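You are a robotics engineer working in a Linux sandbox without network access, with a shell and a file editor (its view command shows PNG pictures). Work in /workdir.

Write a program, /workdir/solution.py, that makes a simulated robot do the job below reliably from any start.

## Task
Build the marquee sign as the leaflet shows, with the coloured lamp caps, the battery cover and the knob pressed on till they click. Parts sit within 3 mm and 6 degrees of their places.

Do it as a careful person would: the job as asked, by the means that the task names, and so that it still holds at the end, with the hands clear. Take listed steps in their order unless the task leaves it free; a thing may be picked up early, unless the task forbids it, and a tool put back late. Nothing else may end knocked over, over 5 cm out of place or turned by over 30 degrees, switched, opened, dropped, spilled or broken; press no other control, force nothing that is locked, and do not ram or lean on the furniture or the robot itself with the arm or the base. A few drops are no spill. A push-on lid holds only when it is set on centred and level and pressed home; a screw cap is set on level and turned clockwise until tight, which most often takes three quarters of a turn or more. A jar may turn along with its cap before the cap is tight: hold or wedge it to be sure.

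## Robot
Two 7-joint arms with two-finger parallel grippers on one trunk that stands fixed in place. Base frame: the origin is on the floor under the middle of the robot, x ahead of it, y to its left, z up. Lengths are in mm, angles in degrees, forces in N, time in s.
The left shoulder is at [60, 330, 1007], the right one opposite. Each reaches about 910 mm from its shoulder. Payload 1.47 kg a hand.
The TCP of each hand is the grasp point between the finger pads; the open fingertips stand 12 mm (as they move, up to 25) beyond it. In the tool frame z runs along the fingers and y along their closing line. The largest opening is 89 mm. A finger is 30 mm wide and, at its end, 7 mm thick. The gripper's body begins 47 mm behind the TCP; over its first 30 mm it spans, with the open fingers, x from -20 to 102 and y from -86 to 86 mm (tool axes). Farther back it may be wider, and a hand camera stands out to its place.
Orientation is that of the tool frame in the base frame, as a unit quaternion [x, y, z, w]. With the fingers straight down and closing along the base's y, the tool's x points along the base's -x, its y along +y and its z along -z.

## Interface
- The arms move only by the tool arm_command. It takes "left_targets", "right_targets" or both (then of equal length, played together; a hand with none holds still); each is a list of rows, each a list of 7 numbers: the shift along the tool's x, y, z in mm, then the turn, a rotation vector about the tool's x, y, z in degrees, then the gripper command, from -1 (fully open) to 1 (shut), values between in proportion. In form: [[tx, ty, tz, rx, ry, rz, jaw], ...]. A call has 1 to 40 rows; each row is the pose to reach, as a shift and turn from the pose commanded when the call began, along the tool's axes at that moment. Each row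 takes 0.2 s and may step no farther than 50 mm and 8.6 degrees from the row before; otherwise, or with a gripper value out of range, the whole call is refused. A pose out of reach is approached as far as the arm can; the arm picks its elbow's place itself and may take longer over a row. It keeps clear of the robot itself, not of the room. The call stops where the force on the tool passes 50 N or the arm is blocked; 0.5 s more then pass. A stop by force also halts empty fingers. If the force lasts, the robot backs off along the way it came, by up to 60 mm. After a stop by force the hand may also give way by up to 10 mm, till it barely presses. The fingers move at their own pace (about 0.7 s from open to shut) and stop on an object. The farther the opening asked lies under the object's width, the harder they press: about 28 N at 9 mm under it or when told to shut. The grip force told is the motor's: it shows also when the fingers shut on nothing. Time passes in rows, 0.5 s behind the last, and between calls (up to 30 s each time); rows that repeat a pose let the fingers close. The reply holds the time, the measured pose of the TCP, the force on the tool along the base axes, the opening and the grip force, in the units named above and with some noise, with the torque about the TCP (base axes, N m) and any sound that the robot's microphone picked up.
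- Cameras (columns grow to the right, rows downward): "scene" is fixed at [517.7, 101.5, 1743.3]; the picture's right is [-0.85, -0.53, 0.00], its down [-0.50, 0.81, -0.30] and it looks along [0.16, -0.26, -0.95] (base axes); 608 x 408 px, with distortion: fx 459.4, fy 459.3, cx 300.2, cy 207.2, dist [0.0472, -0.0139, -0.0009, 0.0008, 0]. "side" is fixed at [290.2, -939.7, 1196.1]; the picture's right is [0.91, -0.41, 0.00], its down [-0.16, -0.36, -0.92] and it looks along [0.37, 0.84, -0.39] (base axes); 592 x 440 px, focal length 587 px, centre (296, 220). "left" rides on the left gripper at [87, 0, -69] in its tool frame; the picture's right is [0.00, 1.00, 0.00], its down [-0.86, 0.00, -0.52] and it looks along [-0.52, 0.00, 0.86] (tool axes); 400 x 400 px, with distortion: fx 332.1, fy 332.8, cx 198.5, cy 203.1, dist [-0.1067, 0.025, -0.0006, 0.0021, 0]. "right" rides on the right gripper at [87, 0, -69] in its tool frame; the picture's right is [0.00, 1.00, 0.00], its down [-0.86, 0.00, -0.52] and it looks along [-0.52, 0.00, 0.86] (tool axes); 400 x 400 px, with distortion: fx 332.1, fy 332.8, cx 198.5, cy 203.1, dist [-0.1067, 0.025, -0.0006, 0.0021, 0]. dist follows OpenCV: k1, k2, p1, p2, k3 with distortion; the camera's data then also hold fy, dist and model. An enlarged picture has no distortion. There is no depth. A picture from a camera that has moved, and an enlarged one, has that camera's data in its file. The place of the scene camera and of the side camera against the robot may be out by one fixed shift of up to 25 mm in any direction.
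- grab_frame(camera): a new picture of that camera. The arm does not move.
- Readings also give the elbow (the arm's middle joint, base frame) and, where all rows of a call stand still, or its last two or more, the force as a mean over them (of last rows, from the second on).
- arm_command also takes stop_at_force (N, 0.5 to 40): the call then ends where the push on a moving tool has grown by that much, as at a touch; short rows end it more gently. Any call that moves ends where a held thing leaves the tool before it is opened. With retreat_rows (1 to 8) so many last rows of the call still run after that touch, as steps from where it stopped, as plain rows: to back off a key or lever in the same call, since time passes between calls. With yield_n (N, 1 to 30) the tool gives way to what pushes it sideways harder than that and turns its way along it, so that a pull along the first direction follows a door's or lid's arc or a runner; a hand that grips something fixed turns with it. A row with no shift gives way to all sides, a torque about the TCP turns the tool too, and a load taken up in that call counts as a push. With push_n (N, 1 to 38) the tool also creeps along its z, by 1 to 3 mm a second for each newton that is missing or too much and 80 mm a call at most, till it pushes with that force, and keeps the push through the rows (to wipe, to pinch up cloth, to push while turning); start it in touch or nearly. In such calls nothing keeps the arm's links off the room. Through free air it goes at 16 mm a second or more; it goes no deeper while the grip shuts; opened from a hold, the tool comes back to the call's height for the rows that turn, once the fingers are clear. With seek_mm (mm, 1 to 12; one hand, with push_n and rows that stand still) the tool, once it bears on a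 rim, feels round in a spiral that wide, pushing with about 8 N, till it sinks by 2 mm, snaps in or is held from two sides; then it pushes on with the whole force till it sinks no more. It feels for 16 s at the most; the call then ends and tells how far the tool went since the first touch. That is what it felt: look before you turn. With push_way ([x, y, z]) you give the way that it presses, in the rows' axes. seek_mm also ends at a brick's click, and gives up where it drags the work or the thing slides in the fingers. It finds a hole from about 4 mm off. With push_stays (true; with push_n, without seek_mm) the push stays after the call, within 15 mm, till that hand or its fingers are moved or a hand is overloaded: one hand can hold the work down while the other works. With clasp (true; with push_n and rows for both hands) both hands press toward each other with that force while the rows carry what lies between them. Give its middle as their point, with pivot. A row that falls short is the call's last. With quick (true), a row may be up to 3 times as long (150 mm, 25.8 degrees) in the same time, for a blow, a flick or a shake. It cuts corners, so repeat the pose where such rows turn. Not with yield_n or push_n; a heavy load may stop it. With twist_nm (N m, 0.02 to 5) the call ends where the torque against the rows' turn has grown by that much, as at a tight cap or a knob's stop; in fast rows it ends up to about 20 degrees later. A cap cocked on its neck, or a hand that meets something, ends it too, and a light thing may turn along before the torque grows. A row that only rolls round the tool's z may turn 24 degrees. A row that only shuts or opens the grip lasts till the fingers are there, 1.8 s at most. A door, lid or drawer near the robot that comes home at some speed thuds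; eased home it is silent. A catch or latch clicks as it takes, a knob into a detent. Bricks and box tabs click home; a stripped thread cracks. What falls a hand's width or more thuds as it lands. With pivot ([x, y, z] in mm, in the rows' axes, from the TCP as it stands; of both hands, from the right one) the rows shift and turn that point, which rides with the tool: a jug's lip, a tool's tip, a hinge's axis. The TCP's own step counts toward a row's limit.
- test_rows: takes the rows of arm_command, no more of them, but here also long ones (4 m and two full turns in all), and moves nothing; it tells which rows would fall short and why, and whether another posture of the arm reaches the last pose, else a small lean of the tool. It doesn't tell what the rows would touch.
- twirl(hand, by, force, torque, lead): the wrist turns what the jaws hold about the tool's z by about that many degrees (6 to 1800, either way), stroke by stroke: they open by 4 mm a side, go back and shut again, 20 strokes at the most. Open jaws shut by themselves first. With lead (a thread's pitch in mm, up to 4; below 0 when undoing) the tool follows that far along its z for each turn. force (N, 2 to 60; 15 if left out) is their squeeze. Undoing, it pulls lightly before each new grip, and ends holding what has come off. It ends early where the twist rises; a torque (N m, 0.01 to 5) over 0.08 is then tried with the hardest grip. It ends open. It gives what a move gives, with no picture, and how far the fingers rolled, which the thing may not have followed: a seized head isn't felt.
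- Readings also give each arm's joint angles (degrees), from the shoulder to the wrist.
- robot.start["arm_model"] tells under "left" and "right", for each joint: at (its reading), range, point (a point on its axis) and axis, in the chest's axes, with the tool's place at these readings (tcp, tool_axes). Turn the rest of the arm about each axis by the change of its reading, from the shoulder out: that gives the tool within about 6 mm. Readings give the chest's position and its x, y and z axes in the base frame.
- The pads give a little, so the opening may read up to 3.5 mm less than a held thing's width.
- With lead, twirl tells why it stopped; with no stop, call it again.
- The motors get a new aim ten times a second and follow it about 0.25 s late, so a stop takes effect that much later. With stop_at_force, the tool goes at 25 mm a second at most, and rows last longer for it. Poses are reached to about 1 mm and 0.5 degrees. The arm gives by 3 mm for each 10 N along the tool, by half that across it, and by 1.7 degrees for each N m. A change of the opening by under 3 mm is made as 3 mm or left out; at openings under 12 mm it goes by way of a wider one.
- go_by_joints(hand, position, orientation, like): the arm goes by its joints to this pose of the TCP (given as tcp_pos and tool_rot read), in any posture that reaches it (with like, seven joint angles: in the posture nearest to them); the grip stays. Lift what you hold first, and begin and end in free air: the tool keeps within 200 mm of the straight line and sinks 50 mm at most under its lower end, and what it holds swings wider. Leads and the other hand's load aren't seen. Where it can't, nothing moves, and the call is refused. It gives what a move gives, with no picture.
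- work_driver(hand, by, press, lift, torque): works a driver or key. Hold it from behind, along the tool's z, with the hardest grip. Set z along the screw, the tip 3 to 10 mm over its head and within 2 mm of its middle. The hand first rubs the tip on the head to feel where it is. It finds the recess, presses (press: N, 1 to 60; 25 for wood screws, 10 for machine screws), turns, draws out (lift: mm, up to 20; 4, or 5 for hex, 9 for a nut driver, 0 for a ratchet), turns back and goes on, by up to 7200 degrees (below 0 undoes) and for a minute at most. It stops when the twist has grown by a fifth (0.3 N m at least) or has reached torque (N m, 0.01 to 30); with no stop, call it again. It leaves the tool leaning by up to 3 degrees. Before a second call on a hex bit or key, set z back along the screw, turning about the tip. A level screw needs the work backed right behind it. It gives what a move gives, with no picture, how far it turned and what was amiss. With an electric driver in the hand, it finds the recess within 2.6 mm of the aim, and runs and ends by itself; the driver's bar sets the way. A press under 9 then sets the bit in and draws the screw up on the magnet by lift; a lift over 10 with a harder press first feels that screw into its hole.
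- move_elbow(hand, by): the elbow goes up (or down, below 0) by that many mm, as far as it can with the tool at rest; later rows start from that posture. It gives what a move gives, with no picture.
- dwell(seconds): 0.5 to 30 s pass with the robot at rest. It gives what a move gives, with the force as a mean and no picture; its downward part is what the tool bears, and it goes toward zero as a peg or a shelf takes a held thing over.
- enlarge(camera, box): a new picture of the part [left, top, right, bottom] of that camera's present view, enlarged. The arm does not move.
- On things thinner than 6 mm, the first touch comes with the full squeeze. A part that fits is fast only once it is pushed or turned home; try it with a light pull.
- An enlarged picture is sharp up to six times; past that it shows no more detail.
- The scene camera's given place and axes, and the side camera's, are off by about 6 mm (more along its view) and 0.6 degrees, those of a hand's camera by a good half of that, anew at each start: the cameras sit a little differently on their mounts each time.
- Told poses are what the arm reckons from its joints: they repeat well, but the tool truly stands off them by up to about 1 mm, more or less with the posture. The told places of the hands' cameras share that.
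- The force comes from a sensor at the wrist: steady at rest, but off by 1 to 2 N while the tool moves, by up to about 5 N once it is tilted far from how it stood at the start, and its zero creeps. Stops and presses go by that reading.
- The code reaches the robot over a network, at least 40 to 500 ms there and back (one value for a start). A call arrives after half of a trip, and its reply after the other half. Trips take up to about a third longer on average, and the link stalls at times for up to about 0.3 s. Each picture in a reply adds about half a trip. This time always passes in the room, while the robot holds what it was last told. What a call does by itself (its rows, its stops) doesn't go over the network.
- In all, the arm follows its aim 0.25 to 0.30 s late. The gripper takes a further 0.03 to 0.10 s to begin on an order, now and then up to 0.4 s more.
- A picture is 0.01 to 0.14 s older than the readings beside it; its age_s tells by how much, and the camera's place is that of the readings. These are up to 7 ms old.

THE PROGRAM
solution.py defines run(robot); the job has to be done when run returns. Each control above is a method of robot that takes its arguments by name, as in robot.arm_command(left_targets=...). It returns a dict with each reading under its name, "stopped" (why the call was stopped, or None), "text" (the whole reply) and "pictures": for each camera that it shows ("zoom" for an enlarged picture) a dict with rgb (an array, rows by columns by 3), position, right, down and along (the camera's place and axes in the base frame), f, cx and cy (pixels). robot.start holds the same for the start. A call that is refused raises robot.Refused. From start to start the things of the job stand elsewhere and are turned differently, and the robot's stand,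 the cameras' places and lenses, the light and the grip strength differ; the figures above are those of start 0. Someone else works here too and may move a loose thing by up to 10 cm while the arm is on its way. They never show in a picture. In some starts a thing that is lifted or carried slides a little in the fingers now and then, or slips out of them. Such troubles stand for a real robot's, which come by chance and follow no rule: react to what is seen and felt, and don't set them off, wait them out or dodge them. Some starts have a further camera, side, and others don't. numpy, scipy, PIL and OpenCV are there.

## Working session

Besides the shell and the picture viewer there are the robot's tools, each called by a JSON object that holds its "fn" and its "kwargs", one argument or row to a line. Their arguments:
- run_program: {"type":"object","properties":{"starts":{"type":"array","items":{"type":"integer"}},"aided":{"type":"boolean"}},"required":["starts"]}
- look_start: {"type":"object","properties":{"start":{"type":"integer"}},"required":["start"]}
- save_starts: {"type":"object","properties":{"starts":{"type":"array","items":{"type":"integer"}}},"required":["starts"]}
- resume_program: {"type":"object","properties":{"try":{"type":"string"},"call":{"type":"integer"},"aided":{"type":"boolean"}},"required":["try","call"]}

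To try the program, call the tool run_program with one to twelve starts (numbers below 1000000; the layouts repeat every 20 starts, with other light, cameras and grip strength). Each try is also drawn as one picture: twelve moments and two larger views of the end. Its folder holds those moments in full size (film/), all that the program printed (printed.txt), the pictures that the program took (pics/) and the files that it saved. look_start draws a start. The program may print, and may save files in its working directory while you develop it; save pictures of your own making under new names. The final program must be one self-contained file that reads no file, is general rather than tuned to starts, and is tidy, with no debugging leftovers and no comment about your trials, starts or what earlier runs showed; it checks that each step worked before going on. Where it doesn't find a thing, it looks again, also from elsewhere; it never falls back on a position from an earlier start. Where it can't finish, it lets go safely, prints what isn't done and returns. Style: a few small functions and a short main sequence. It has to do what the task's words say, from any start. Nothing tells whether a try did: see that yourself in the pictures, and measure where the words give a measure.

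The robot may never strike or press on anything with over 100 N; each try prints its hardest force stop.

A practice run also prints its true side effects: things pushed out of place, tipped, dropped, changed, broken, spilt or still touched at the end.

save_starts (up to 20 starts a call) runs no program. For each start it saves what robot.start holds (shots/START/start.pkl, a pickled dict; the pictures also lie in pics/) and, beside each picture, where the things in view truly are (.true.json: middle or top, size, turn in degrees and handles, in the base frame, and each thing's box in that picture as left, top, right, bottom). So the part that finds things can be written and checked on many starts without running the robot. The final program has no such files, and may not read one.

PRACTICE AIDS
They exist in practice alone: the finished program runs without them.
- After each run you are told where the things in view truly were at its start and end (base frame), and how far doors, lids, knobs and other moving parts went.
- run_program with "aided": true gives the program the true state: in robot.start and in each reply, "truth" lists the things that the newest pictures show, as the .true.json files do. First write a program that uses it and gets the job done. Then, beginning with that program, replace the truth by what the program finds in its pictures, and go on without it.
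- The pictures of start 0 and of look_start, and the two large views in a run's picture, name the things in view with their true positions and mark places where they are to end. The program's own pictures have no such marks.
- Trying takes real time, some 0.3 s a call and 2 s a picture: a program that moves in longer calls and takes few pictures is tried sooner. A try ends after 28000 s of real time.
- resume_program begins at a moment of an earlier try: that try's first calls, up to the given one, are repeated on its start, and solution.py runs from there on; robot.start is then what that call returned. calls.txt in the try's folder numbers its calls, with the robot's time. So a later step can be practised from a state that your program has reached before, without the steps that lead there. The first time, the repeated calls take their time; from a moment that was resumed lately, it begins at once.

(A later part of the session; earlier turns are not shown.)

```bash
cd /workdir && cat src/3*.py src/4*.py
```

```text
# ---------------------------------------------------------------- moving

LEAN = 31     # at this lean a hand's camera looks straight down
TIP = 24.7    # how far the fingertips stand beyond the TCP, unless they are wide open
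OPEN = 89


def leaning(point, heading, lean=LEAN):
    """The tool pose that leans toward the heading, with the low side of the fingertips at the point."""
    return turned(point, heading, -lean, 180) * Pose((13 * np.clip(lean / 20, -1, 1), 0, -TIP))


def heading_of(tool):
    return bearing(tool.R[:, 1]) + 90


def lean_of(tool):
    return np.degrees(np.arcsin(tool.R[2, 0]))


def hand_room(tool, opening, obstacles):
    """The least distance from the hand to those of the points that stand higher than its fingertips."""
    lowest = tool([(-15, 0, TIP), (15, 0, TIP)])[:, 2].min()
    x, y, z = tool.inv()(obstacles[obstacles[:, 2] > lowest]).T
    half = np.interp(TIP - z, [17, 18, 40, 56, 72], [6.2, 12, 14, 26, 45]) / 2
    fingers = np.max([abs(x) - 15, abs(abs(y) - opening / 2 - half) - half, z - TIP], 0)
    body = np.max([abs(x - 41) - 61 + np.clip(z + 77, -30, 0), abs(y) - 86, z + 47], 0)
    return np.minimum(fingers, body).min(initial=50)


class Arm:
    def __init__(self, robot, hand):
        self.robot, self.hand = robot, hand
        self.shoulder = np.add(robot.start["chest position"], robot.start["arm_model"][hand]["point"][0])
        self.opening, self.clicks = OPEN, 0
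        self.place_error, self.mount_error = np.zeros(3), np.zeros(6)  # of the told poses of hand and camera
        self.read(robot.start)
        self.aim = self.pose
        self.camera = self.view(robot.start["pictures"][hand])
        self.camera.pose = self.pose.inv() * self.camera.pose

    def read(self, reply):
        position, turn, force, self.width = (reply[f"{self.hand}_{name}"]
                                             for name in ("tcp_pos", "tool_rot", "contact_force", "grip_width"))
        self.pose = Pose(position, Rotation.from_quat(turn).as_matrix()) + self.place_error
        self.force = np.array(force)
        self.clicks += any(sound in str(reply.get("heard")) for sound in ("snap", "click"))
        return reply["stopped"]

    def correct(self, shift):
        """From now on, takes the whole arm to stand that far from where it is told to."""
        self.place_error, self.shoulder = self.place_error + shift, self.shoulder + shift
        self.pose, self.aim = self.pose + shift, self.aim + shift

    def spare_reach(self, tool):
        shoulder = tool.inv()(self.shoulder)
        return 640 - np.hypot(np.hypot(*shoulder[:2]) - 76, shoulder[2] + 247)

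    def heading_to(self, point):
        return bearing(point - self.shoulder)

    def play(self, path, **options):
        """Runs through the poses, one a row, and keeps track of the commanded pose. Tells why it stopped."""
        for first in range(0, len(path), 40):
            stretch = path[first:first + 40]
            rows = [np.r_[self.aim.step_to(pose), 1 - 2 * self.opening / OPEN].tolist() for pose in stretch]
            stopped = self.read(self.robot.arm_command(**{self.hand + "_targets": rows}, **options))
            self.aim = self.pose if stopped else stretch[-1]
            if stopped:
                return stopped
        return None

    def path(self, targets, stride):
        """Straight lines through the targets, in steps."""
        path = []
        for start, end in zip([self.aim, *targets], targets):
            step = start.step_to(end)
            count = 1 + int(max(np.linalg.norm(step[:3]) / stride, np.linalg.norm(step[3:]) / 7))
            path += [start.moved(step * k / count) for k in range(1, count + 1)]
        return path

    def go(self, *targets, stride=25):
        """Moves through free air."""
        stopped = self.play(self.path(targets, stride) + [targets[-1]])
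        if stopped:
            raise Trouble(stopped)
        error = self.aim.step_to(self.pose)
        self.aim = self.aim.moved(error * (1 if np.linalg.norm(error) > 2.5 else 0.45))

    def settle(self, target, within=0.5):
        """Moves to a pose and repeats that till the coarse steps of the joints land close to it."""
        for _ in range(5):
            self.go(target, stride=15)
            if np.linalg.norm((self.pose.p - target.p) * (1, 1, 0.3)) < within:
                break
        if np.linalg.norm(self.pose.step_to(target)) > 4:
            raise Trouble("the arm does not get there")

    def lower(self, z, stride=2):
        """Goes straight down to that height unless it touches something; tells whether it did."""
        target = self.aim.at_height(z)
        touched = self.play(self.path([target], stride), stop_at_force=2 + stride / 2)
        if touched:
            self.aim = target.at_height(self.pose.p[2])
        return bool(touched)

    def rise(self, z):
        if self.aim.p[2] < z - 2:
            self.go(self.aim.at_height(z), stride=20)

    def travel(self, target, z):
        """Goes to the target, or over it, by a way that keeps the TCP above z."""
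        self.rise(z)
        self.go(target.at_height(max(z, target.p[2])), stride=35)

    def grip(self, opening):
        if opening != self.opening:
            self.opening = opening
            self.play([self.aim] * 2)

    def park(self):
        """Takes the rest posture: to the side, elbow up, camera outward."""
        rest = leaning(self.shoulder + (440, 110 * np.sign(self.shoulder[1]), -20), 0)
        self.read(self.robot.go_by_joints(hand=self.hand, position=rest.p.tolist(), like=[0, 0, 0, 130, 0, 15, 0],
                                          orientation=Rotation.from_matrix(rest.R).as_quat().tolist()))
        self.aim = self.pose

    def vantage(self, point, distance, heading):
        """The pose from which the camera looks down on the point."""
        tool = leaning(point, heading)
        return tool + (point - (tool * self.camera.pose)((0, 0, distance)))

    def view(self, picture):
        axes = Rotation.from_matrix(np.c_[picture["right"], picture["down"], picture["along"]]).as_matrix()
        return View(picture, Pose(picture["position"], axes).moved(self.mount_error) + self.place_error)

    def look(self, detail=None):
        """A view from the hand's camera; enlarged around the detail's points, if they are given."""
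        if detail is None:
            view = self.view(self.robot.grab_frame(camera=self.hand)["pictures"][self.hand])
        else:
            size = np.array(self.camera.rgb.shape[1::-1])
            pixels = self.camera.pixels(self.pose.inv()(detail)).clip(10, size - 10).astype(int)
            box = np.r_[pixels.min(0) - 10, pixels.max(0) + 10].tolist()
            view = self.view(self.robot.enlarge(camera=self.hand, box=box)["pictures"]["zoom"])
        self.pose = view.pose * self.camera.pose.moved(self.mount_error).inv()
        return view

    def hide_fingers(self, view):
        tip = np.interp(self.width, [0, 45, 60, OPEN], [25.5, 24.5, 22.5, 13])
        for side in (1, -1):
            for sections in ([(tip, 7), (tip - 19, 12), (tip - 40, 14)], [(tip - 40, 14), (tip - 60, 30)]):
                view.hide(self.pose([(x, side * (self.width / 2 + y), z)
                                     for z, thickness in sections for x, y in product((-15, 15), (0, thickness))]))
        return view

    def press(self, force):
        """From a touch, pushes down harder and harder, up to that force or till a click is heard, and lets up."""
        start, rest, clicks = self.aim, self.force, self.clicks
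        way = -UP - 0.2 * towards(heading_of(start))  # under load the leaning hand gives forward
        for _ in range(14):
            push = self.force - rest
            if self.clicks > clicks or push[2] > force or self.pose.p[2] < start.p[2] - 14:
                break
            relief = np.clip(0.3 * push, -1.5, 1.5) * (1, 1, 0)
            if self.play(self.path([self.aim + way * np.clip(force - push[2], 2, 7.5) + relief], 3)):
                break
        self.play(self.path([start + 3 * UP], 15))


# ---------------------------------------------------------------- finding

@dataclass(eq=False)
class Thing:
    """A loose part, where it was last seen; while it is held, its pose is in the tool frame."""
    kind: Kind
    pose: Pose
    agreement: float = 1

    def overlaps(self, other):
        size = min(self.kind.shape.radius, other.kind.shape.radius)
        return self.kind.small == other.kind.small and apart(self.pose.p, other.pose.p) < size + 3


class Bench:
    """The two arms, and what is known of the board and the parts."""

    def __init__(self, robot):
        self.arms = [Arm(robot, "right"), Arm(robot, "left")]
        self.parts = leaflet()
        self.board, self.held = None, None
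        self.loose = []
        self.clearings = []  # places on the table from which parts were taken

    @property
    def table(self):
        return self.board(BOARD.points[0])[2]

    @property
    def clear(self):
        """The height of the TCP at which the hand, and what it holds, passes over everything."""
        return self.board.p[2] + 85 if self.board else self.arm.shoulder[2] - 110

    def use(self, arm):
        if arm is not self.arm:
            self.arm.rise(self.clear + 50)
            self.arm.park()
            self.arm = arm
        return arm

    def reach(self, point, distance):
        """Changes arms if the one in use cannot bring its camera near that far over the point."""
        return self.use(max(self.arms, key=lambda arm: min(0, arm.spare_reach(
            arm.vantage(point, distance, arm.heading_to(point)))) + 25 * (arm is self.arm)))

    def look_at(self, point, distance, turn=0, detail=None):
        """A view straight down on the point, as nearly as the arm reaches."""
        arm = self.arm
        tool = arm.vantage(point, distance, arm.heading_to(point) + turn)
        while arm.spare_reach(tool) < 0:
            tool = tool + -5 * towards(arm.heading_to(tool.p))
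        arm.rise(self.clear)
        if not self.held:
            arm.opening = OPEN
        arm.travel(tool, self.clear)
        return arm.hide_fingers(arm.look(detail))

    def fittings(self):
        """What shows of the pegs and fittings on the board by now, as a model."""
        home = [part for part in self.parts if part.home]
        bare = [(POST_TIP if any(part.name == "letter " + name for part in home) else POST, np.array([x, y, 0]))
                for name in POSTS for x, y in POSTS[name]] + [(SHAFT, SHAFT_AT), (HOLDER, HOLDER_AT)]
        shapes = bare + [(part.kind.shape, part.seat) for part in home if part.kind.small]
        return list({tuple(at[:2]): (shape, at) for shape, at in shapes}.values())  # the last at each place

    def obstacles(self):
        """Points on everything that stands on the table."""
        fixed = self.fittings() + [(part.kind.shape, part.seat) for part in self.parts if part.home]
        things = [(shape, self.board * Pose(at)) for shape, at in [(BOARD, ORIGIN), *fixed]]
        things += [(thing.kind.shape, thing.pose) for thing in self.loose if thing.agreement > 0.55]
        return np.vstack([pose(points) for shape, pose in things for points in (shape.points, shape.top)])

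    def kinds_left(self):
        return list(dict.fromkeys(part.kind for part in self.parts if not part.home))

    def hide_fitted(self, view):
        """Blanks the fitted parts that could be taken for those sought next."""
        for part in self.parts:
            if part.home and part.kind.small == self.kinds_left()[0].small:
                view.hide(self.board(part.seat + part.kind.shape.points))
        return view


def find_board(bench):
    """Scans the table from high up till the pattern of the board's pegs is seen."""
    model = bench.fittings()
    pegs = np.array([at + shape.middle for shape, at in model if at[0] < SHAFT_AT[0]])
    for x, y in product((660, 780, 520), (-150, 100, -400, 350)):
        point = np.array([x, y, bench.arm.shoulder[2] - 250])
        if not bench.held:
            bench.reach(point, 300)
        view = bench.look_at(point, 390)
        guess = match_pegs(view, pegs)
        found = guess and fit([view], model, guess, LEVEL)
        if found and found.agreement > 0.55:
            bench.board = found.pose.at_height((bench.board or found.pose).p[2])
            return
    raise Trouble("the back board is not to be seen")


def feel(bench, point, depth):
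    """Lowers the shut fingertips onto the point, at most that depth past it; tells how far above it they touch."""
    tools = {arm: leaning(point + UP + 1.7 * towards(arm.heading_to(point)), arm.heading_to(point))
             for arm in bench.arms}
    arm = bench.use(max(tools, key=lambda arm: min(arm.spare_reach(tools[arm]), 0) + 3 * (arm is bench.arm)))
    tool = tools[arm]
    above = tool + (depth + 4) * UP
    if apart(arm.pose.p, tool.p) > 90:
        arm.travel(tool, bench.clear - 10)
    arm.rise(above.p[2])
    arm.grip(0)
    arm.settle(above, 0.8)
    if not arm.lower(tool.p[2] - depth - 4):
        raise Trouble("the fingers feel nothing there")
    return arm.pose.p[2] - tool.p[2]


def calibrate(bench, arm):
    """Gauges the arm and its camera against the board: by a touch, and by several views of the pegs."""
    bench.use(arm)
    bare = min([(-152, -10, 0), (50, -5, 0)], key=lambda point: apart(bench.board(point), arm.shoulder))
    arm.correct(-feel(bench, bench.board(bare), 10) * UP)
    target = bare + 15 * UP
    sightings = []
    for distance, turn in ((320, 0), (190, -40), (180, 0), (190, 40)):
        view = bench.look_at(bench.board(target), distance, turn)
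        rough = fit([view], bench.fittings(), bench.board, reach=12)
        found = fit([view], bench.fittings(), rough.pose, LEVEL)
        if found.agreement < 0.6:
            raise Trouble("the back board is not where it was")
        sightings.append((view.pose, view.pose.inv()(found.pose(target))))

    def misfits(x):
        seen = np.array([camera.moved(x[:6])(point) for camera, point in sightings])
        return np.r_[(seen - bench.board(target) - (*x[6:], 0)).ravel(), x[:3] / 8, x[3:6]]

    result = least_squares(misfits, np.zeros(8))
    if abs(result.fun).max() > 2.5:
        raise Trouble("the views of the pegs disagree")
    arm.mount_error += result.x[:6]
    arm.correct(-np.r_[result.x[6:], 0])


def survey(bench, point):
    """Looks down on the table around the point, and notes the loose parts there."""
    bench.reach(point, 300)
    view = bench.hide_fitted(bench.look_at(point, 360))
    things = [thing for thing in bench.loose
              if np.isnan(view.colours(thing.pose(thing.kind.shape.points)[None])).mean() > 0.1]
    for kind in bench.kinds_left():
        for rough in spot(view, kind, bench.table):
            found = fit([view], kind.model, rough) if kind.small else fit([view], kind.model, rough, FREE, reach=9)
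            if (kind.small or found.agreement > 0.5) and min(apart(rough.p, arm.shoulder) for arm in bench.arms) < 880:
                things.append(Thing(kind, found.pose if found.agreement > 0.5 else rough, found.agreement))
    bench.loose = []
    for thing in sorted(things, key=lambda thing: -thing.agreement - 0.15 * (thing.kind is bench.kinds_left()[0])):
        if not any(thing.overlaps(other) for other in bench.loose):
            bench.loose.append(thing)


def outlooks(bench):
    """Points from above which the whole table around the board is seen; the first three cover the near side."""
    places = [(250, -100), (0, -160), (-270, -100), (430, -160), (-430, -160), (350, 50), (0, 40), (-350, 50)]
    return list(bench.board([(x, y, -20) for x, y in places]))


def righted(bench, views, kind, pose):
    """The pose made exactly upright, if the thing stands nearly so on the table or on the board."""
    middle = kind.shape.middle
    if tilt(pose) > 90 and kind.small and not kind.clicks:  # the battery pack is the same either way up
        pose = pose * turned(2 * middle, pitch=180)
    for level in (bench.table, bench.board.p[2]):
        if tilt(pose) < (16 if kind.small else 2.5) and abs(pose(middle)[2] - middle[2] - level) < 4:
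            return fit(views, kind.model, turned(pose(middle), bearing(pose.R[:, 0])).at_height(level)).pose
    return pose


def inspect(bench, thing):
    """Looks at the thing from two sides, which tells how it lies; tells whether it is what it seemed."""
    kind, point = thing.kind, Pose(thing.pose(thing.kind.shape.middle)).at_height(bench.table).p
    across = 65 * towards(bench.reach(point, 215).heading_to(point) + 90)
    detail = point + (kind.shape.radius + 20) * np.vstack([np.eye(3), -np.eye(3)[:2]]) + 12 * UP
    views = [bench.hide_fitted(bench.look_at(eye, 215, detail=detail if kind.small else None))
             for eye in sorted([point - across, point + across], key=lambda eye: apart(eye, bench.arm.pose.p))]
    fits = {other: locate(views, other, point) for other in bench.kinds_left() if other.small == kind.small}
    best = fits[kind]
    thing.pose = righted(bench, views, kind, best.pose)
    return best.agreement > 0.5 and all(best.agreement >= other.agreement for other in fits.values()
                                        if apart(other.pose.p, best.pose.p) < kind.shape.radius)


def find(bench, part):
    """A loose thing of the part's kind. Where none is known, it searches the table, beginning nearby."""
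    seat, hand = bench.board(part.seat), bench.arm.pose.p
    places = sorted(outlooks(bench), key=lambda point: apart(point, hand))
    while True:
        known = [thing for thing in bench.loose if thing.kind is part.kind]
        for thing in sorted(known, key=lambda thing: apart(thing.pose.p, seat) + 3000 * max(0.88 - thing.agreement, 0)):
            bench.loose.remove(thing)
            if inspect(bench, thing):
                return thing
        if not places:
            raise Trouble("it is not to be seen")
        survey(bench, places.pop(0))
```

```bash
cd /workdir && cat src/5*.py src/6*.py
```

```text
# ---------------------------------------------------------------- planning

LEANS = (LEAN, 42, 15, 0, -15, 60)


def choose(options, check, least=-2000):
    """The best of the (merit, option) pairs, after the slow check has added its own merit, which is at most 0."""
    best = least, None
    for merit, option in sorted(options, key=lambda pair: -pair[0]):
        if merit > best[0]:
            best = max(best, (merit + check(option), option), key=lambda pair: pair[0])
    return best


def comfort(bench, arm, tool):
    """The merit of a tool pose for the arm."""
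    twist = abs(wrap(heading_of(tool) - arm.heading_to(tool.p)))
    reach = min(arm.spare_reach(tool), arm.spare_reach(tool.at_height(bench.clear)))
    return 20 * min(reach, 0) - twist ** 2 / 100 - abs(lean_of(tool) - LEAN) if twist < 100 and reach > -4 else -np.inf


def roominess(tool, opening, obstacles):
    room = hand_room(tool, opening, obstacles)
    return 10 * min(room - 4, 0) + 100 * min(room, 0)


def breadth(kind, held):
    """The width between the fingers of a thing that has this pose in the tool frame."""
    return np.ptp(held(kind.shape.points)[:, 1]) if kind.small else kind.width


def grips(bench, thing, lean):
    """The (merit, tool pose) pairs with that lean in which the thing can be gripped where it lies."""
    kind, pose = thing.kind, thing.pose
    if not kind.small:
        return [(back / 5 - 3 * k, pose * leaning(grip[:3] - back * towards(grip[3] + turn), grip[3] + turn, lean))
                for (k, grip), turn, back in product(enumerate(kind.grips), (0, 180), (5, 0))]
    points = pose(kind.shape.points)
    widths = np.array([np.ptp(points @ towards(heading + 90)) for heading in range(360)])
    narrowest = np.nonzero(widths == minimum_filter1d(widths, 61, mode="wrap"))[0]
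    foot = Pose(pose(kind.shape.middle)).at_height(max(points[:, 2].min(), bench.table)).p
    return [(-15 * extra, leaning(foot + (2.7 + extra) * UP, heading, lean))
            for heading, extra in product(narrowest if np.ptp(widths) > 2 else range(0, 360, 10), (0, 3, 6))]


def seatings(bench, arm, part, held):
    """The (merit, tool pose) pairs that put the part, held like this, on its seat."""
    turns = range(0, 360, part.kind.symmetry) if abs(breadth(part.kind, held) - part.kind.width) < 5 else []
    return [(0, bench.board * turned(part.seat, turn) * held.inv()) for turn in turns]


def restings(bench, arm, part, held):
    """The (merit, tool pose) pairs that lay the part on a free place: best upright, or else with its top outward."""
    kind, obstacles, options = part.kind, bench.obstacles()[::5], []
    places = sorted(bench.clearings, key=lambda place: abs(apart(place, arm.shoulder) - 580)
                    - 20 * min(apart(obstacles, place).min() - kind.shape.radius, 30))
    for place, turn, lean in product(places[:2], (0, -45, 45, -90, 90), LEANS):
        tool = leaning(place + 2 * UP, arm.heading_to(place) + turn, lean)
        pose = tool * held
        lift = max(place[2] - pose(kind.shape.points)[:, 2].min(), 0)
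        axis, period = (2, 360) if tilt(pose) > 35 else (1, kind.symmetry)
        askew = abs(wrap(bearing(pose.R[:, axis]) - arm.heading_to(place), period))
        options.append((-4 * max(tilt(pose) - 15 * kind.small, 0) - 1.3 * askew,
                        tool + (*(place - pose(kind.shape.middle))[:2], lift)))
    return options


def best_end(bench, arm, part, held, ends):
    """The best of the (merit, tool pose) pairs that `ends` gives."""
    obstacles, opening = bench.obstacles(), breadth(part.kind, held) + 6
    return choose([(merit + comfort(bench, arm, tool), tool) for merit, tool in ends(bench, arm, part, held)],
                  lambda tool: roominess(tool, opening, obstacles))


def plan(bench, part, thing, ends, leans, least):
    """The arm and the grip that bring the thing best to one of the ends; None if there is no good way."""
    obstacles = np.vstack([bench.obstacles(), thing.pose(thing.kind.shape.points)])

    def check(option):
        arm, tool = option
        held = tool.inv() * thing.pose
        merit = roominess(tool, breadth(thing.kind, held) + 9, obstacles)
        return merit + best_end(bench, arm, part, held, ends)[0] if merit > -350 else -np.inf

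    return choose([(merit + comfort(bench, arm, tool) - 20 * (arm is not bench.arm), (arm, tool))
                   for lean in leans for merit, tool in grips(bench, thing, lean) for arm in bench.arms], check, least)[1]


# ---------------------------------------------------------------- the job

ATTEMPTS = 10


def check_hold(arm, held):
    if abs(arm.width + 1 - breadth(held.kind, held.pose)) > 4.5:
        raise Trouble(f"the fingers are {arm.width:.0f} mm apart")


def pick(bench, thing, arm, tool):
    """Takes a last look at the thing, grips it and lifts it."""
    bench.use(arm)
    kind, held = thing.kind, Thing(thing.kind, tool.inv() * thing.pose)
    above = (np.ptp(thing.pose(kind.shape.points)[:, 2]) + 6) * UP
    arm.opening = opening = breadth(kind, held.pose) + 9
    arm.travel(tool + above, bench.clear)
    if arm.lower((tool + above).p[2], 5):
        raise Trouble("something is in the way")
    found = fit([bench.hide_fitted(arm.hide_fingers(arm.look()))], kind.model, thing.pose)
    if found.agreement < 0.45:
        raise Trouble("it is no longer where it was seen")
    tool = found.pose * held.pose.inv() if kind.symmetry > 90 else tool + (found.pose.p - thing.pose.p)
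    arm.settle(tool + above, 0.8)
    if arm.lower(tool.p[2], 4):
        if arm.pose.p[2] > tool.p[2] + 4:
            raise Trouble("the fingers met something")
        arm.go(arm.aim + UP)
    arm.grip(0)
    if abs(arm.width + 1 - breadth(kind, held.pose)) > 4.5:
        arm.grip(opening)
        raise Trouble("the fingers did not close on it")
    held.pose += (tool.p - arm.pose.p) @ tool.R * (1, 0, 1)
    bench.held = held
    if abs(thing.pose.p[2] - bench.table) < 1:
        bench.clearings.append(thing.pose.p)
    arm.rise(bench.clear)


def release(bench):
    bench.arm.grip(bench.arm.width + 7)
    bench.held = None


def align(bench, part):
    """Looks at the held part and at the board; gives the tool pose that seats it, or None if the board has moved."""
    arm, held, kind = bench.arm, bench.held, part.kind
    tool = best_end(bench, arm, part, held.pose, seatings)[1]
    if not tool:
        raise Trouble("its seat is out of reach")
    seat = bench.board.inv() * tool * held.pose
    arm.travel(tool + -35 * towards(heading_of(tool)), bench.clear)
    check_hold(arm, held)
    view = arm.look() if kind.small else arm.hide_fingers(arm.look())
    play = np.array([5, 3, 0, 0, 0, 0] if kind.small else [5, 3, 1.5, 0, 2, 1])
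    found = fit([view], kind.model, arm.pose * held.pose, play, turned(ORIGIN, heading_of(tool)).R)
    if found.agreement < 0.35:
        raise Trouble("it has shifted in the fingers")
    held.pose = arm.pose.inv() * found.pose
    arm.hide_fingers(view).hide(found.pose(kind.shape.points))
    board = fit([view], bench.fittings() + [(BOARD, ORIGIN)], bench.board, CREEP)
    if board.agreement < 0.45:
        return None
    bench.board = board.pose
    return bench.board * seat * held.pose.inv()


def set_down(bench, part):
    """Lowers the held part onto its seat, feeling around in small circles where it catches; tells if it went on."""
    arm, tool = bench.arm, align(bench, part)
    if not tool:
        return False
    arm.go(tool.at_height(bench.clear), tool + (part.kind.entry + 10) * UP)
    arm.settle(tool + (part.kind.entry + 5) * UP)
    for radius in (0.8, 1.5, 2.2, 3, 0):
        arm.lower(tool.p[2] - 4)
        check_hold(arm, bench.held)
        if arm.pose.p[2] - tool.p[2] < 2.5 + part.kind.entry / 4.5:
            return True
        centre = arm.aim + -3.5 * UP
        arm.play([centre] + [centre + radius * towards(a) for a in range(0, 400, 36)] + [centre])
        arm.play([centre.at_height(arm.pose.p[2])])
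    return False


def press_home(bench, part):
    """Presses on the part's top with the shut fingertips, till it clicks or, if it has no catch, lies flush."""
    top = bench.board(part.seat + (*part.kind.pad, part.kind.shape.height))
    arm = bench.arm
    for _ in range(2):
        clicks, proud = arm.clicks, feel(bench, top, 5 if part.kind.clicks else 11)
        if not part.kind.clicks and abs(proud) < 1.5:
            return
        arm.press(41 if part.kind.clicks and proud < 6 else 10)
        if arm.clicks > clicks:
            return
    raise Trouble("it does not go home")


def on_seat(bench, part, thing):
    pose = bench.board.inv() * thing.pose
    return (apart(pose.p, part.seat) < 3 and abs(pose.p[2] - part.seat[2]) < 3.5 and tilt(pose) < 8
            and abs(wrap(bearing(pose.R[:, 0]), part.kind.symmetry)) < 6)


def fit_part(bench, part):
    thing = find(bench, part)
    if on_seat(bench, part, thing):
        return press_home(bench, part)
    upright = tilt(thing.pose) < 8 or not part.kind.small
    direct = upright and plan(bench, part, thing, seatings, LEANS[:2], -250)
    grip = direct or plan(bench, part, thing, restings, LEANS, -1200)
    if not grip:
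        raise Trouble("the fingers cannot get at it")
    pick(bench, thing, *grip)
    if not direct:
        raise Trouble("it has to be laid down and gripped anew")
    clicks = bench.arm.clicks
    if not set_down(bench, part):
        find_board(bench)
        if not set_down(bench, part):
            raise Trouble("it does not go onto its seat")
    release(bench)
    if bench.arm.clicks == clicks:
        press_home(bench, part)


def let_go(bench):
    """Lays what the hand still holds on a free place."""
    arm = bench.arm
    if bench.held:
        arm.rise(bench.clear)
    if bench.held and arm.width > 8:
        part = next(part for part in bench.parts if part.kind is bench.held.kind)
        tool = best_end(bench, arm, part, bench.held.pose, restings)[1] or arm.aim.at_height(bench.table)
        arm.travel(tool, bench.clear + 10)
        arm.lower(tool.p[2] - 6, 3)
        release(bench)
    bench.held = None


def persist(bench, step, *parts):
    """Repeats a step till it works, and tells whether it did; after a trouble it lets go and looks around."""
    reason = None
    for _ in range(ATTEMPTS):
        try:
            let_go(bench)
            if reason and parts:
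                survey(bench, bench.arm.pose.at_height(bench.table).p)
            step(bench, *parts)
            return True
        except (Trouble, bench.arm.robot.Refused) as trouble:
            reason = trouble
    print("Giving up:", reason)
    return False


def prepare(bench):
    """Finds the board, gauges both arms on it and looks for the parts."""
    for arm in bench.arms:
        arm.rise(bench.clear)
        arm.park()
    find_board(bench)
    calibrate(bench, bench.arm)
    for point in outlooks(bench)[:2]:
        survey(bench, point)
    calibrate(bench, next(arm for arm in bench.arms if arm is not bench.arm))
    survey(bench, outlooks(bench)[2])


def review(bench):
    """Looks at the sign from above, and strikes off the parts that do not show in their places."""
    bench.reach(bench.board.p, 300)
    view = bench.look_at(bench.board((0, -40, 0)), 400)
    for part in {tuple(part.seat[:2]): part for part in bench.parts if part.home}.values():
        part.home = has_colour(view, part.kind.shape, bench.board * Pose(part.seat))


def withdraw(bench):
    bench.arm.rise(bench.clear + 50)
    bench.arm.park()


def run(robot):
    bench = Bench(robot)
    if persist(bench, prepare):
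        for part in bench.parts:
            if not persist(bench, fit_part, part):
                break
            part.home = True
        persist(bench, review)
    persist(bench, withdraw)
    missing = [part.name for part in bench.parts if not part.home]
    print("Not fitted: " + ", ".join(missing) if missing else "The sign is built.")
```

```bash
cd /workdir && cat src/debug.py && cat sub.py && cat exp/first.py exp/drops.py && cat wig.py ev.py fn.sh && ls runs | tail -30 && nproc
```

```text
# ---- development logging
import pickle as _pk, time as _time, sys as _sys, traceback as _tb
_S = dict(n=0, truth=[], views=[], t=0, out=[])
def _log(*a):
    _S["out"].append(f"[{_S['n']} {_S['t']:.0f}s] " + " ".join(str(x) for x in a))
def _r(x, d=1): return np.round(np.asarray(x, float), d).tolist()
def _ps(p): return f"{_r(p.p)} yaw {bearing(p.R[:, 0]):.1f} tilt {tilt(p):.1f}"
def _ts(t): return f"{_r(t.p)} h {wrap(heading_of(t)):.0f} l {lean_of(t):.0f}"
def _near(p, d=25):
    return [(t["name"][:10], *t["centre"], t["yaw"], t["tilt"]) for t in _S["truth"] if np.hypot(*(np.array(t["centre"]) - p)[:2]) < d and abs(t["centre"][2] - p[2] - 10) < 32]
class _Spy:
    def __init__(s, robot): s._r, s.start, s.Refused = robot, robot.start, robot.Refused
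    def __getattr__(s, name):
        def call(**kw):
            r = getattr(s._r, name)(**kw); _S["n"] += 1; _S["t"] = r.get("t", _S["t"])
            if r.get("pictures"): _S["truth"] = r.get("truth", [])
            if r.get("heard"): _log("   heard", r["heard"], r.get("left_contact_force" if "left_targets" in kw else "right_contact_force"))
            if r.get("stopped") and "as much as was asked" not in r["stopped"]: _log("   STOPPED", r["stopped"], r.get("left_tcp_pos" if "left_targets" in kw else "right_tcp_pos"))
            _S["last"] = r if "t" in r else _S.get("last")
            return r
        return call
def _wrap(owner, name, after):
    f = owner[name] if isinstance(owner, dict) else getattr(owner, name)
    def g(*a, **k):
        try: r = f(*a, **k)
        except Trouble as t:
            if not hasattr(t, "told"): _log("  !!", name, str(t)[:80]); t.told = 1
            raise
        after(r, *a, **k); return r
    owner.__setitem__(name, g) if isinstance(owner, dict) else setattr(owner, name, g)
def _view(v, arm, *a, **k):
    _S["views"].append(dict(n=_S["n"], png=cv2.imencode(".png", np.nan_to_num(v.rgb).round().clip(0, 255).astype(np.uint8))[1], nan=np.packbits(np.isnan(v.rgb[..., 0])), cam=(v.pose.p, v.pose.R), f=v.f, c=v.centre, tool=(arm.pose.p, arm.pose.R), w=arm.width, truth=_S["truth"], by=_caller(3), hand=arm.hand, fits=[]))
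    v.rec = _S["views"][-1]
def _caller(k):
    f = _sys._getframe(k)
    while f.f_code.co_name.startswith("<") or f.f_code.co_name in ("g", "look_at"): f = f.f_back
    return f.f_code.co_name
def _kn(k): return next(p.name for p in _S["bench"].parts if p.kind is k or p.kind.shape is k).rstrip(" 1")
def _fit(r, v, m, g, *a, **k):
    by = _caller(3)
    if by in ("survey", "locate", "calibrate"): return
    name = _kn(m[0][0]) if len(m) < 3 else "board"
    for x in v: x.rec["fits"].append((name, r.pose.p, r.pose.R, r.agreement))
    _log("   fit", by, name, _ps(r.pose), f"ag {r.agreement:.2f} ev {r.evidence}", "d", _r(r.pose.p - g.p), _near(r.pose.p, 14) if len(m) < 3 else "")
def _locate(r, v, k, n):
    if r.agreement:
        for x in v: x.rec["fits"].append((_kn(k), r.pose.p, r.pose.R, r.agreement))
        _log("   locate", _kn(k), _ps(r.pose), f"ag {r.agreement:.2f} ev {r.evidence}", _near(r.pose.p))
def _state(b):
    return dict(n=_S["n"], board=(b.board.p, b.board.R), home=[p.home for p in b.parts], err=[a.mount_error.copy() for a in b.arms], arm=b.arms.index(b.arm), clearings=list(b.clearings))
_G = globals()
_wrap(Bench, "__init__", lambda r, b, *a: _S.update(bench=b))
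_wrap(Arm, "look", _view)
_wrap(View, "hide", lambda r, v, *a: v.rec.update(nan=np.packbits(np.isnan(v.rgb[..., 0]))))
_wrap(Arm, "lower", lambda r, a, z, *x, **k: r and _log("   touch", _caller(3), _r(a.pose.p), "above aim", _r(a.pose.p[2] - z), _r(a.force), a.width))
_wrap(_G, "feel", lambda r, *a: _log("   feel", _r(r)))
_wrap(_G, "find_board", lambda r, b, *a: _log("board", _ps(b.board)))
_wrap(_G, "calibrate", lambda r, b, a: _log("calib", a.hand, _r(a.place_error[2]), _r(a.mount_error, 2), _ps(b.board)))
_wrap(_G, "survey", lambda r, b, p: _log("survey", b.arm.hand, _r(p, 0), "; ".join(f"{_kn(t.kind)} {t.pose.p[0]:.0f},{t.pose.p[1]:.0f} {t.agreement:.2f}" for t in b.loose)))
_wrap(_G, "find", lambda r, b, p: _log(p.name, "FOUND", _ps(r.pose), _near(r.pose.p)))
_wrap(_G, "plan", lambda r, b, p, t, e, *a: _log("   plan", e.__name__, r and (r[0].hand, _ts(r[1]))))
_wrap(_G, "fit", _fit)
_wrap(_G, "locate", _locate)
_wrap(_G, "pick", lambda r, b, *a: _log("   picked", b.arm.width))
_wrap(_G, "release", lambda r, b: _log("   released", _ts(b.arm.pose), _r(_S["last"][b.arm.hand + "_joint angles"], 0)))
_wrap(_G, "fit_part", lambda r, b, p: (_log("DONE", p.name), _S["states"].append(_state(b))))
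_wrap(_G, "let_go", lambda *a: 0)
_wrap(_G, "prepare", lambda r, b: _S["states"].append(_state(b)))
_run, _print = run, print
def print(*a):
    _log("PRINT", *a); _print(*a)
def run(robot):
    _S.update(n=0, truth=[], views=[], t=0, out=[], states=[]); t0 = _time.time(); c0 = _time.process_time()
    try: _G.get("_main", _run)(_Spy(robot))
    except Exception:
        _log(_tb.format_exc()); raise
    finally:
        _log(f"wall {_time.time() - t0:.0f} from {_time.strftime('%H:%M:%S', _time.gmtime(t0))} cpu {_time.process_time() - c0:.0f} views {len(_S['views'])}")
        open("log.txt", "w").write("\n".join(_S["out"]) + "\n"); _pk.dump(_S["views"], open("views.pkl", "wb")); _pk.dump(_S["states"], open("states.pkl", "wb"))
def sub(p,a,b):
    s=open(p).read(); assert a in s,(p,a); open(p,'w').write(s.replace(a,b))
def cut(p,a,b,new):
    s=open(p).read(); i=s.index(a); j=s.index(b,i) if b else len(s); open(p,'w').write(s[:i]+new+s[j:])
K,S,A,F,P,J,D=['/workdir/src/'+n+'.py' for n in '1_kit 2_see 3_arm 4_find 5_plan 6_job debug'.split()]


_leaflet = leaflet
def leaflet():
    return _leaflet()[:1]


# experiment: the program opens its own fingers at random moments of a carry
_P, _PLAY, _PICK = 0.4, Arm.play, pick
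def _pick(bench, thing, *a):
    _S["fuse"] = None
    if _S["armed"] and _S["rng"].random() < _P: _S["fuse"] = int(_S["rng"].integers(1, 11))
    _S["armed"] = False
    return _PICK(bench, thing, *a)
def _play(arm, path, **o):
    b = _S.get("bench")
    if b and b.held and _S.get("fuse") is not None and not o:
        if _S["fuse"] < len(path):
            k, _S["fuse"] = _S["fuse"], None
            path = path[:k + 3]
            rows = [np.r_[arm.aim.step_to(p), 1 - 2 * (arm.width + 10 if i >= k else 0) / OPEN].tolist() for i, p in enumerate(path)]
            arm.read(arm.robot.arm_command(**{arm.hand + "_targets": rows})); arm.aim = path[-1]
            _PLAY(arm, [arm.aim] * 2); _log("DROP", _kn(b.held.kind), _ts(path[k]))
            return "dropped"
        _S["fuse"] -= len(path)
    return _PLAY(arm, path, **o)
Arm.play, pick = _play, _pick
def _main(robot):
    _S.update(rng=np.random.default_rng(int(abs(robot.start["left_tcp_pos"][0] * 1000 + robot.start["right_tcp_pos"][1] * 10))), bench=None, fuse=None)
    bench = Bench(robot); fails = 0
    persist(bench, prepare)
    for part in bench.parts:
        _S["armed"] = True
        if not persist(bench, fit_part, part):
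            print("FAILED", part.name); fails += 1
            if fails > 1 or not part.kind.small: break
        part.home = True
    persist(bench, review); persist(bench, withdraw)
    print([p.name for p in bench.parts if not p.home])
import sys,glob,re
for f in sorted(sum((glob.glob(f'runs/{a}*/log.txt') for a in sys.argv[1:]),[])):
    n=0;out=[];last=0
    for l in open(f):
        n+='touch set_down' in l
        if ' DONE ' in l:
            t=int(re.match(r'\[\d+ (\d+)s',l)[1]); w=l.split(' DONE ')[1].split()
            out.append(f"{w[-1] if w[0]=='letter' else w[0][0]+w[-1][0]}:{n}"); n=0;last=t
    print(f[5:-8],last,' '.join(out))
import sys,glob,re
for f in sorted(sum((glob.glob(f'runs/{a}*/log.txt') for a in sys.argv[1:]),[])):
    print('==',f[5:-8]); cur=[]
    for l in open(f):
        m=re.match(r'\[(\d+) (\d+)s\] *(.*)',l)
        if not m: continue
        n,t,s=m.groups()
        if s.startswith('DROP'): cur.append(f'{n}:DROP')
        elif s.startswith('!!') and 'dropped' not in s: cur.append(f'{n}:'+' '.join(s.split()[1:])[:40].replace('fit_part it has to be laid down and grip','REGRIP').replace('it is no longer where it was seen','MOVED'))
        elif 'STOPPED' in s: cur.append(f'{n}:SLIP' if 'left the tool' in s else f'{n}:'+s[:70])
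        elif ' FOUND ' in s and cur: g=re.search(r'\[(.*?)\] yaw (\S+) tilt (\S+)',s); cur.append('@%d,%d,%d/%.0f'%(*map(float,g[1].split(',')),float(g[3])))
        elif s.startswith('DONE') or 'FAILED' in s:
            if cur: print('  ',s[5:],'|',' '.join(cur[:14]))
            cur=[]
L () 
{ 
    awk -v a=$2 -v b=$3 '{n=substr($1,2)+0} n>=a&&n<=b' runs/$1/log.txt | grep -v "survey\|locate" | cut -c1-${4:-175};
    echo
}
008_start0
009_start0
010_start1
010_start2
010_start3
011_start1
011_start2
012_start10
012_start4
012_start6
012_start7
012_start8
012_start9
013_start11
013_start12
013_start13
013_start14
013_start15
013_start16
013_start7
013_start8
014_start7
015_start11
015_start12
015_start13
015_start14
015_start15
015_start16
015_start7
015_start8
2
```

```bash
cd /workdir && python3 ev.py 015_start11 && python3 wig.py 015 && grep -n "STOPPED\|heard" runs/015_start7/log.txt | tail -30 | cut -c1-200; grep -h -B3 -A3 "blocked" runs/015*/log.txt | cut -c1-220 | head -50
```

```text
== 015_start11
   letter R | 52:DROP @772,-413,757/17
    FAILED letter B | 115:DROP @739,0,763/0 126:pick the fingers met something @739,0,763/0 138:pick the fingers met something @739,0,763/0 150:pick the fingers met something @739,0,763/0 162:pick the fingers met something @739,0,763/0 174:pick the fingers met something @739,0,763/0 186:pick the fingers met something @739,0,763/0
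015_start11 180 R:1 A:1
015_start12 1046 R:1 A:2 B:1 y1:1 y2:2 y3:1 y4:1 y5:1 g1:1 g2:1 g3:1 g4:1 b1:1 b2:2 b3:1 b4:1 bp:4 bc:4 kk:2
015_start13 1256 R:2 A:4 B:4 y1:3 y2:2 y3:2 y4:3 y5:1 g1:1 g2:2 g3:1 g4:1 b1:1 b2:1 b3:1 b4:1 bp:3 bc:4 kk:1
015_start14 1055 R:1 A:2 B:1 y1:1 y2:1 y3:2 y4:2 y5:1 g1:1 g2:1 g3:1 g4:1 b1:1 b2:1 b3:1 b4:1 bp:1 bc:3 kk:2
015_start15 1323 R:1 A:2 B:1 y1:1 y2:1 y3:1 y4:1 y5:1 g1:1 g2:1 g3:1 g4:1 b1:1 b2:1 b3:1 b4:1 bp:2 bc:1 kk:1
015_start16 1281 R:1 A:2 B:1 y1:2 y2:2 y3:2 y4:2 y5:2 g1:3 g2:1 g3:1 g4:1 b1:1 b2:1 b3:1 b4:1 bp:3 bc:3 kk:4
015_start7 1323 R:1 A:1 B:5 y1:2 y2:2 y3:2 y4:2 y5:2 g1:2 g2:1 g3:2 g4:1 b1:2 b2:2 b3:2 b4:1 bp:2 bc:2 kk:1
015_start8 981 R:1 A:2 B:4 y1:1 y2:2 y3:1 y4:1 y5:1 g1:1 g2:1 g3:1 g4:1 b1:1 b2:2 b3:1 b4:1 bp:1 bc:2 kk:1
100:[192 390s]    heard snap [-1.7, 1.3, 18.2]
116:[223 445s]    heard snap [-1.1, 0.1, 24.5]
132:[253 498s]    heard snap [-2.7, 1.7, 24.1]
158:[298 580s]    heard snap [-1.4, 1.3, 27.1]
174:[328 634s]    heard snap [-3.2, 2.3, 26.0]
189:[361 692s]    heard snap [-4.0, 0.0, 19.0]
203:[387 737s]    heard snap [-5.0, -0.4, 21.9]
226:[431 813s]    heard snap [-5.0, -0.4, 22.9]
240:[460 862s]    heard snap [-3.4, 0.3, 29.6]
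263:[507 942s]    heard snap [-2.1, 0.8, 18.6]
278:[538 995s]    heard snap [-1.8, 1.6, 26.2]
301:[581 1070s]    heard snap [-4.0, 0.6, 16.8]
324:[622 1140s]    heard snap [-2.5, 0.5, 22.5]
364:[697 1276s]    heard snap [-4.8, 0.7, 20.5]
378:[724 1322s]    heard snap [-1.7, 0.9, 1.6]
379:[724 1322s]    STOPPED stopped in row 3 (right hand): the force on the tool passed its limit at 50 N (the readings are from after the stop); the commanded pose is now the measured one [714.1, -344
[203 368s]    touch feel [790.8, -52.4, 830.8] above aim 9.9 [0.8, -0.3, 0.6] 0.0
[203 368s]    feel 0.9
[208 375s]    heard snap [-0.5, 0.3, 2.2]
[208 375s]    STOPPED stopped in row 3 (left hand): the arm was blocked; the commanded pose is now the measured one [788.8, -54.7, 832.1]
[209 377s] DONE yellow cap 3
[214 383s]    locate yellow cap [571.4, -296.7, 740.7] yaw 6.7 tilt 0.7 ag 1.00 ev 96 [('yellow lam', 571.0, -300.0, 756.0, -90.0, 0)]
[214 383s]    locate knob [575.6, -302.2, 735.7] yaw 0.6 tilt 25.6 ag 0.56 ev 22 [('yellow lam', 571.0, -300.0, 756.0, -90.0, 0)]
--
[184 360s]    touch feel [813.2, 1.3, 834.1] above aim 10.2 [0.3, -0.4, 1.9] 0.0
[184 360s]    feel 1.2
[189 368s]    heard snap [-0.8, -0.1, 3.1]
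[189 368s]    STOPPED stopped in row 3 (left hand): the arm was blocked; the commanded pose is now the measured one [813.1, 6.0, 832.8]
[190 369s] DONE yellow cap 1
[195 375s]    locate yellow cap [569.4, -4.0, 743.1] yaw 3.7 tilt 0.4 ag 1.00 ev 96 [('yellow lam', 571.0, 0.0, 756.0, -90.0, 0)]
[195 375s]    locate knob [575.6, -7.0, 738.0] yaw -2.6 tilt 26.3 ag 0.56 ev 24 [('yellow lam', 571.0, 0.0, 756.0, -90.0, 0)]
--
[174 305s]    touch feel [817.8, 1.6, 831.6] above aim 10.3 [-0.6, 0.1, 0.4] 0.0
[174 305s]    feel 1.3
[179 312s]    heard snap [-1.8, 0.2, 3.6]
[179 312s]    STOPPED stopped in row 3 (left hand): the arm was blocked; the commanded pose is now the measured one [814.9, 5.9, 832.9]
[180 313s] DONE yellow cap 1
[185 319s]    locate yellow cap [572.7, -3.5, 740.2] yaw 5.6 tilt 0.8 ag 1.00 ev 96 [('yellow lam', 571.0, 0.0, 756.0, -90.0, 0)]
[185 319s]    locate knob [568.1, -0.1, 735.1] yaw -7.2 tilt 22.5 ag 0.49 ev -2 [('yellow lam', 571.0, 0.0, 756.0, -90.0, 0)]
```

```bash
cd /workdir && . fn.sh; tail -60 runs/015_start11/log.txt | grep -v "survey" | cut -c1-200; ls runs/015_start11 runs/015_start11/film; tail -5 runs/015_start7/calls.txt | cut -c1-400
```

```text
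[145 244s]    locate letter B [739.3, 0.4, 764.1] yaw -85.9 tilt 0.8 ag 0.92 ev 209 [('letter b', 740.0, 2.0, 772.0, -86.0, 0)]
[145 244s]    fit righted letter B [739.3, 0.4, 763.2] yaw -85.9 tilt 0.0 ag 0.89 ev 192 d [-0.1, -0.0, 0.0] [('letter b', 740.0, 2.0, 772.0, -86.0, 0)]
[145 244s] letter B FOUND [739.3, 0.4, 763.2] yaw -85.9 tilt 0.0 [('letter b', 740.0, 2.0, 772.0, -86.0, 0)]
[145 244s]    plan seatings ('left', '[758.1, 35.1, 796.6] h 4 l 31')
[148 250s]    fit pick letter B [739.4, 0.0, 763.2] yaw -85.8 tilt 0.0 ag 0.98 ev 79 d [0.0, -0.4, 0.0] [('letter b', 740.0, 2.0, 772.0, -86.0, 0)]
[150 253s]    touch pick [757.4, 34.5, 804.4] above aim 7.8 [0.6, -0.1, 0.5] 33.2
[150 253s]   !! pick the fingers met something
[157 262s]    locate letter B [739.4, 0.4, 763.9] yaw -85.8 tilt 0.7 ag 0.92 ev 209 [('letter b', 740.0, 2.0, 772.0, -86.0, 0)]
[157 262s]    fit righted letter B [739.4, 0.3, 763.2] yaw -85.8 tilt 0.0 ag 0.91 ev 201 d [-0.1, -0.1, 0.0] [('letter b', 740.0, 2.0, 772.0, -86.0, 0)]
[157 262s] letter B FOUND [739.4, 0.3, 763.2] yaw -85.8 tilt 0.0 [('letter b', 740.0, 2.0, 772.0, -86.0, 0)]
[157 262s]    plan seatings ('left', '[758.1, 35.1, 796.6] h 4 l 31')
[160 267s]    fit pick letter B [739.3, -0.1, 763.2] yaw -85.9 tilt 0.0 ag 0.98 ev 78 d [-0.1, -0.4, -0.0] [('letter b', 740.0, 2.0, 772.0, -86.0, 0)]
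[162 270s]    touch pick [758.6, 33.9, 804.2] above aim 7.6 [0.2, 0.0, 0.7] 32.8
[162 270s]   !! pick the fingers met something
[169 279s]    locate letter B [739.4, 0.4, 764.0] yaw -85.8 tilt 0.5 ag 0.91 ev 204 [('letter b', 740.0, 2.0, 772.0, -86.0, 0)]
[169 279s]    fit righted letter B [739.4, 0.4, 763.2] yaw -85.9 tilt 0.0 ag 0.89 ev 192 d [-0.0, -0.0, 0.0] [('letter b', 740.0, 2.0, 772.0, -86.0, 0)]
[169 279s] letter B FOUND [739.4, 0.4, 763.2] yaw -85.9 tilt 0.0 [('letter b', 740.0, 2.0, 772.0, -86.0, 0)]
[169 279s]    plan seatings ('left', '[758.1, 35.1, 796.6] h 4 l 31')
[172 285s]    fit pick letter B [739.2, 0.1, 763.2] yaw -85.9 tilt 0.0 ag 0.98 ev 80 d [-0.3, -0.3, 0.0] [('letter b', 740.0, 2.0, 772.0, -86.0, 0)]
[174 288s]    touch pick [758.2, 34.9, 804.3] above aim 7.7 [0.1, -0.7, 0.5] 33.2
[174 288s]   !! pick the fingers met something
[181 296s]    locate letter B [739.2, 0.2, 764.1] yaw -85.9 tilt 0.9 ag 0.92 ev 208 [('letter b', 740.0, 2.0, 772.0, -86.0, 0)]
[181 296s]    fit righted letter B [739.2, 0.2, 763.2] yaw -85.9 tilt 0.0 ag 0.88 ev 189 d [-0.1, -0.0, 0.0] [('letter b', 740.0, 2.0, 772.0, -86.0, 0)]
[181 296s] letter B FOUND [739.2, 0.2, 763.2] yaw -85.9 tilt 0.0 [('letter b', 740.0, 2.0, 772.0, -86.0, 0)]
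[181 296s]    plan seatings ('left', '[757.9, 34.9, 796.6] h 4 l 31')
[184 302s]    fit pick letter B [739.3, 0.3, 763.2] yaw -85.9 tilt 0.0 ag 0.95 ev 75 d [0.1, 0.1, 0.0] [('letter b', 740.0, 2.0, 772.0, -86.0, 0)]
[186 305s]    touch pick [758.0, 35.0, 804.4] above aim 7.8 [0.4, -0.4, 1.0] 33.6
[186 305s]   !! pick the fingers met something
[193 314s]    locate letter B [739.3, 0.1, 764.1] yaw -85.8 tilt 0.9 ag 0.91 ev 200 [('letter b', 740.0, 2.0, 772.0, -86.0, 0)]
[193 314s]    fit righted letter B [739.4, 0.1, 763.2] yaw -85.9 tilt 0.0 ag 0.89 ev 193 d [-0.1, -0.1, 0.0] [('letter b', 740.0, 2.0, 772.0, -86.0, 0)]
[193 314s] letter B FOUND [739.4, 0.1, 763.2] yaw -85.9 tilt 0.0 [('letter b', 740.0, 2.0, 772.0, -86.0, 0)]
[193 314s]    plan seatings ('left', '[758.0, 34.9, 796.6] h 4 l 31')
[196 319s]    fit pick letter B [739.6, 0.4, 763.2] yaw -85.9 tilt 0.0 ag 0.96 ev 77 d [0.2, 0.3, 0.0] [('letter b', 740.0, 2.0, 772.0, -86.0, 0)]
[199 324s]    touch pick [758.5, 33.9, 804.4] above aim 7.8 [-0.1, -0.3, 0.8] 33.6
[199 324s]   !! pick the fingers met something
[206 332s]    locate letter B [739.4, 0.3, 763.7] yaw -85.8 tilt 0.7 ag 0.93 ev 211 [('letter b', 740.0, 2.0, 772.0, -86.0, 0)]
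[206 332s]    fit righted letter B [739.4, 0.3, 763.2] yaw -85.8 tilt 0.0 ag 0.93 ev 210 d [-0.0, -0.0, 0.0] [('letter b', 740.0, 2.0, 772.0, -86.0, 0)]
[206 332s] letter B FOUND [739.4, 0.3, 763.2] yaw -85.8 tilt 0.0 [('letter b', 740.0, 2.0, 772.0, -86.0, 0)]
[206 332s]    plan seatings ('left', '[758.0, 35.0, 796.6] h 4 l 31')
[209 338s]    fit pick letter B [739.5, 0.1, 763.2] yaw -85.8 tilt 0.0 ag 0.98 ev 79 d [0.1, -0.2, 0.0] [('letter b', 740.0, 2.0, 772.0, -86.0, 0)]
[211 341s]    touch pick [758.6, 34.2, 804.3] above aim 7.7 [-0.1, -0.3, 0.9] 32.8
[211 341s]   !! pick the fingers met something
[218 350s]    locate letter B [739.5, 0.2, 764.1] yaw -85.8 tilt 0.8 ag 0.92 ev 206 [('letter b', 740.0, 2.0, 772.0, -86.0, 0)]
[218 350s]    fit righted letter B [739.5, 0.2, 763.2] yaw -85.9 tilt 0.0 ag 0.89 ev 194 d [-0.0, -0.1, 0.0] [('letter b', 740.0, 2.0, 772.0, -86.0, 0)]
[218 350s] letter B FOUND [739.5, 0.2, 763.2] yaw -85.9 tilt 0.0 [('letter b', 740.0, 2.0, 772.0, -86.0, 0)]
[218 350s]    plan seatings ('left', '[758.2, 34.9, 796.6] h 4 l 31')
[221 355s]    fit pick letter B [739.2, 0.3, 763.2] yaw -85.9 tilt 0.0 ag 0.98 ev 79 d [-0.3, 0.1, 0.0] [('letter b', 740.0, 2.0, 772.0, -86.0, 0)]
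[223 358s]    touch pick [758.1, 33.8, 804.3] above aim 7.7 [0.2, 0.1, 0.8] 32.8
[223 358s]   !! pick the fingers met something
[223 358s] PRINT Giving up: the fingers met something
[223 358s] PRINT FAILED letter B
[227 365s] PRINT ['letter B', 'yellow cap 1', 'yellow cap 2', 'yellow cap 3', 'yellow cap 4', 'yellow cap 5', 'green cap 1', 'green cap 2', 'green cap 3', 'green cap 4', 'blue cap 1', 'blue cap 2', 'b
[227 365s] wall 526 from 15:13:20 cpu 62 views 64
runs/015_start11:
calls.txt
film
film.png
log.txt
pics
printed.txt
solution.py
states.pkl
views.pkl

runs/015_start11/film:
00_0s.png
01_19s.png
02_46s.png
03_68s.png
04_91s.png
05_121s.png
06_146s.png
07_185s.png
08_217s.png
09_257s.png
10_317s.png
11_365s.png
725 1323.0 s arm_command
726 1324.6 s arm_command
727 1327.4 s arm_command
728 1327.8 s grab_frame
729 1330.1 s go_by_joints
```

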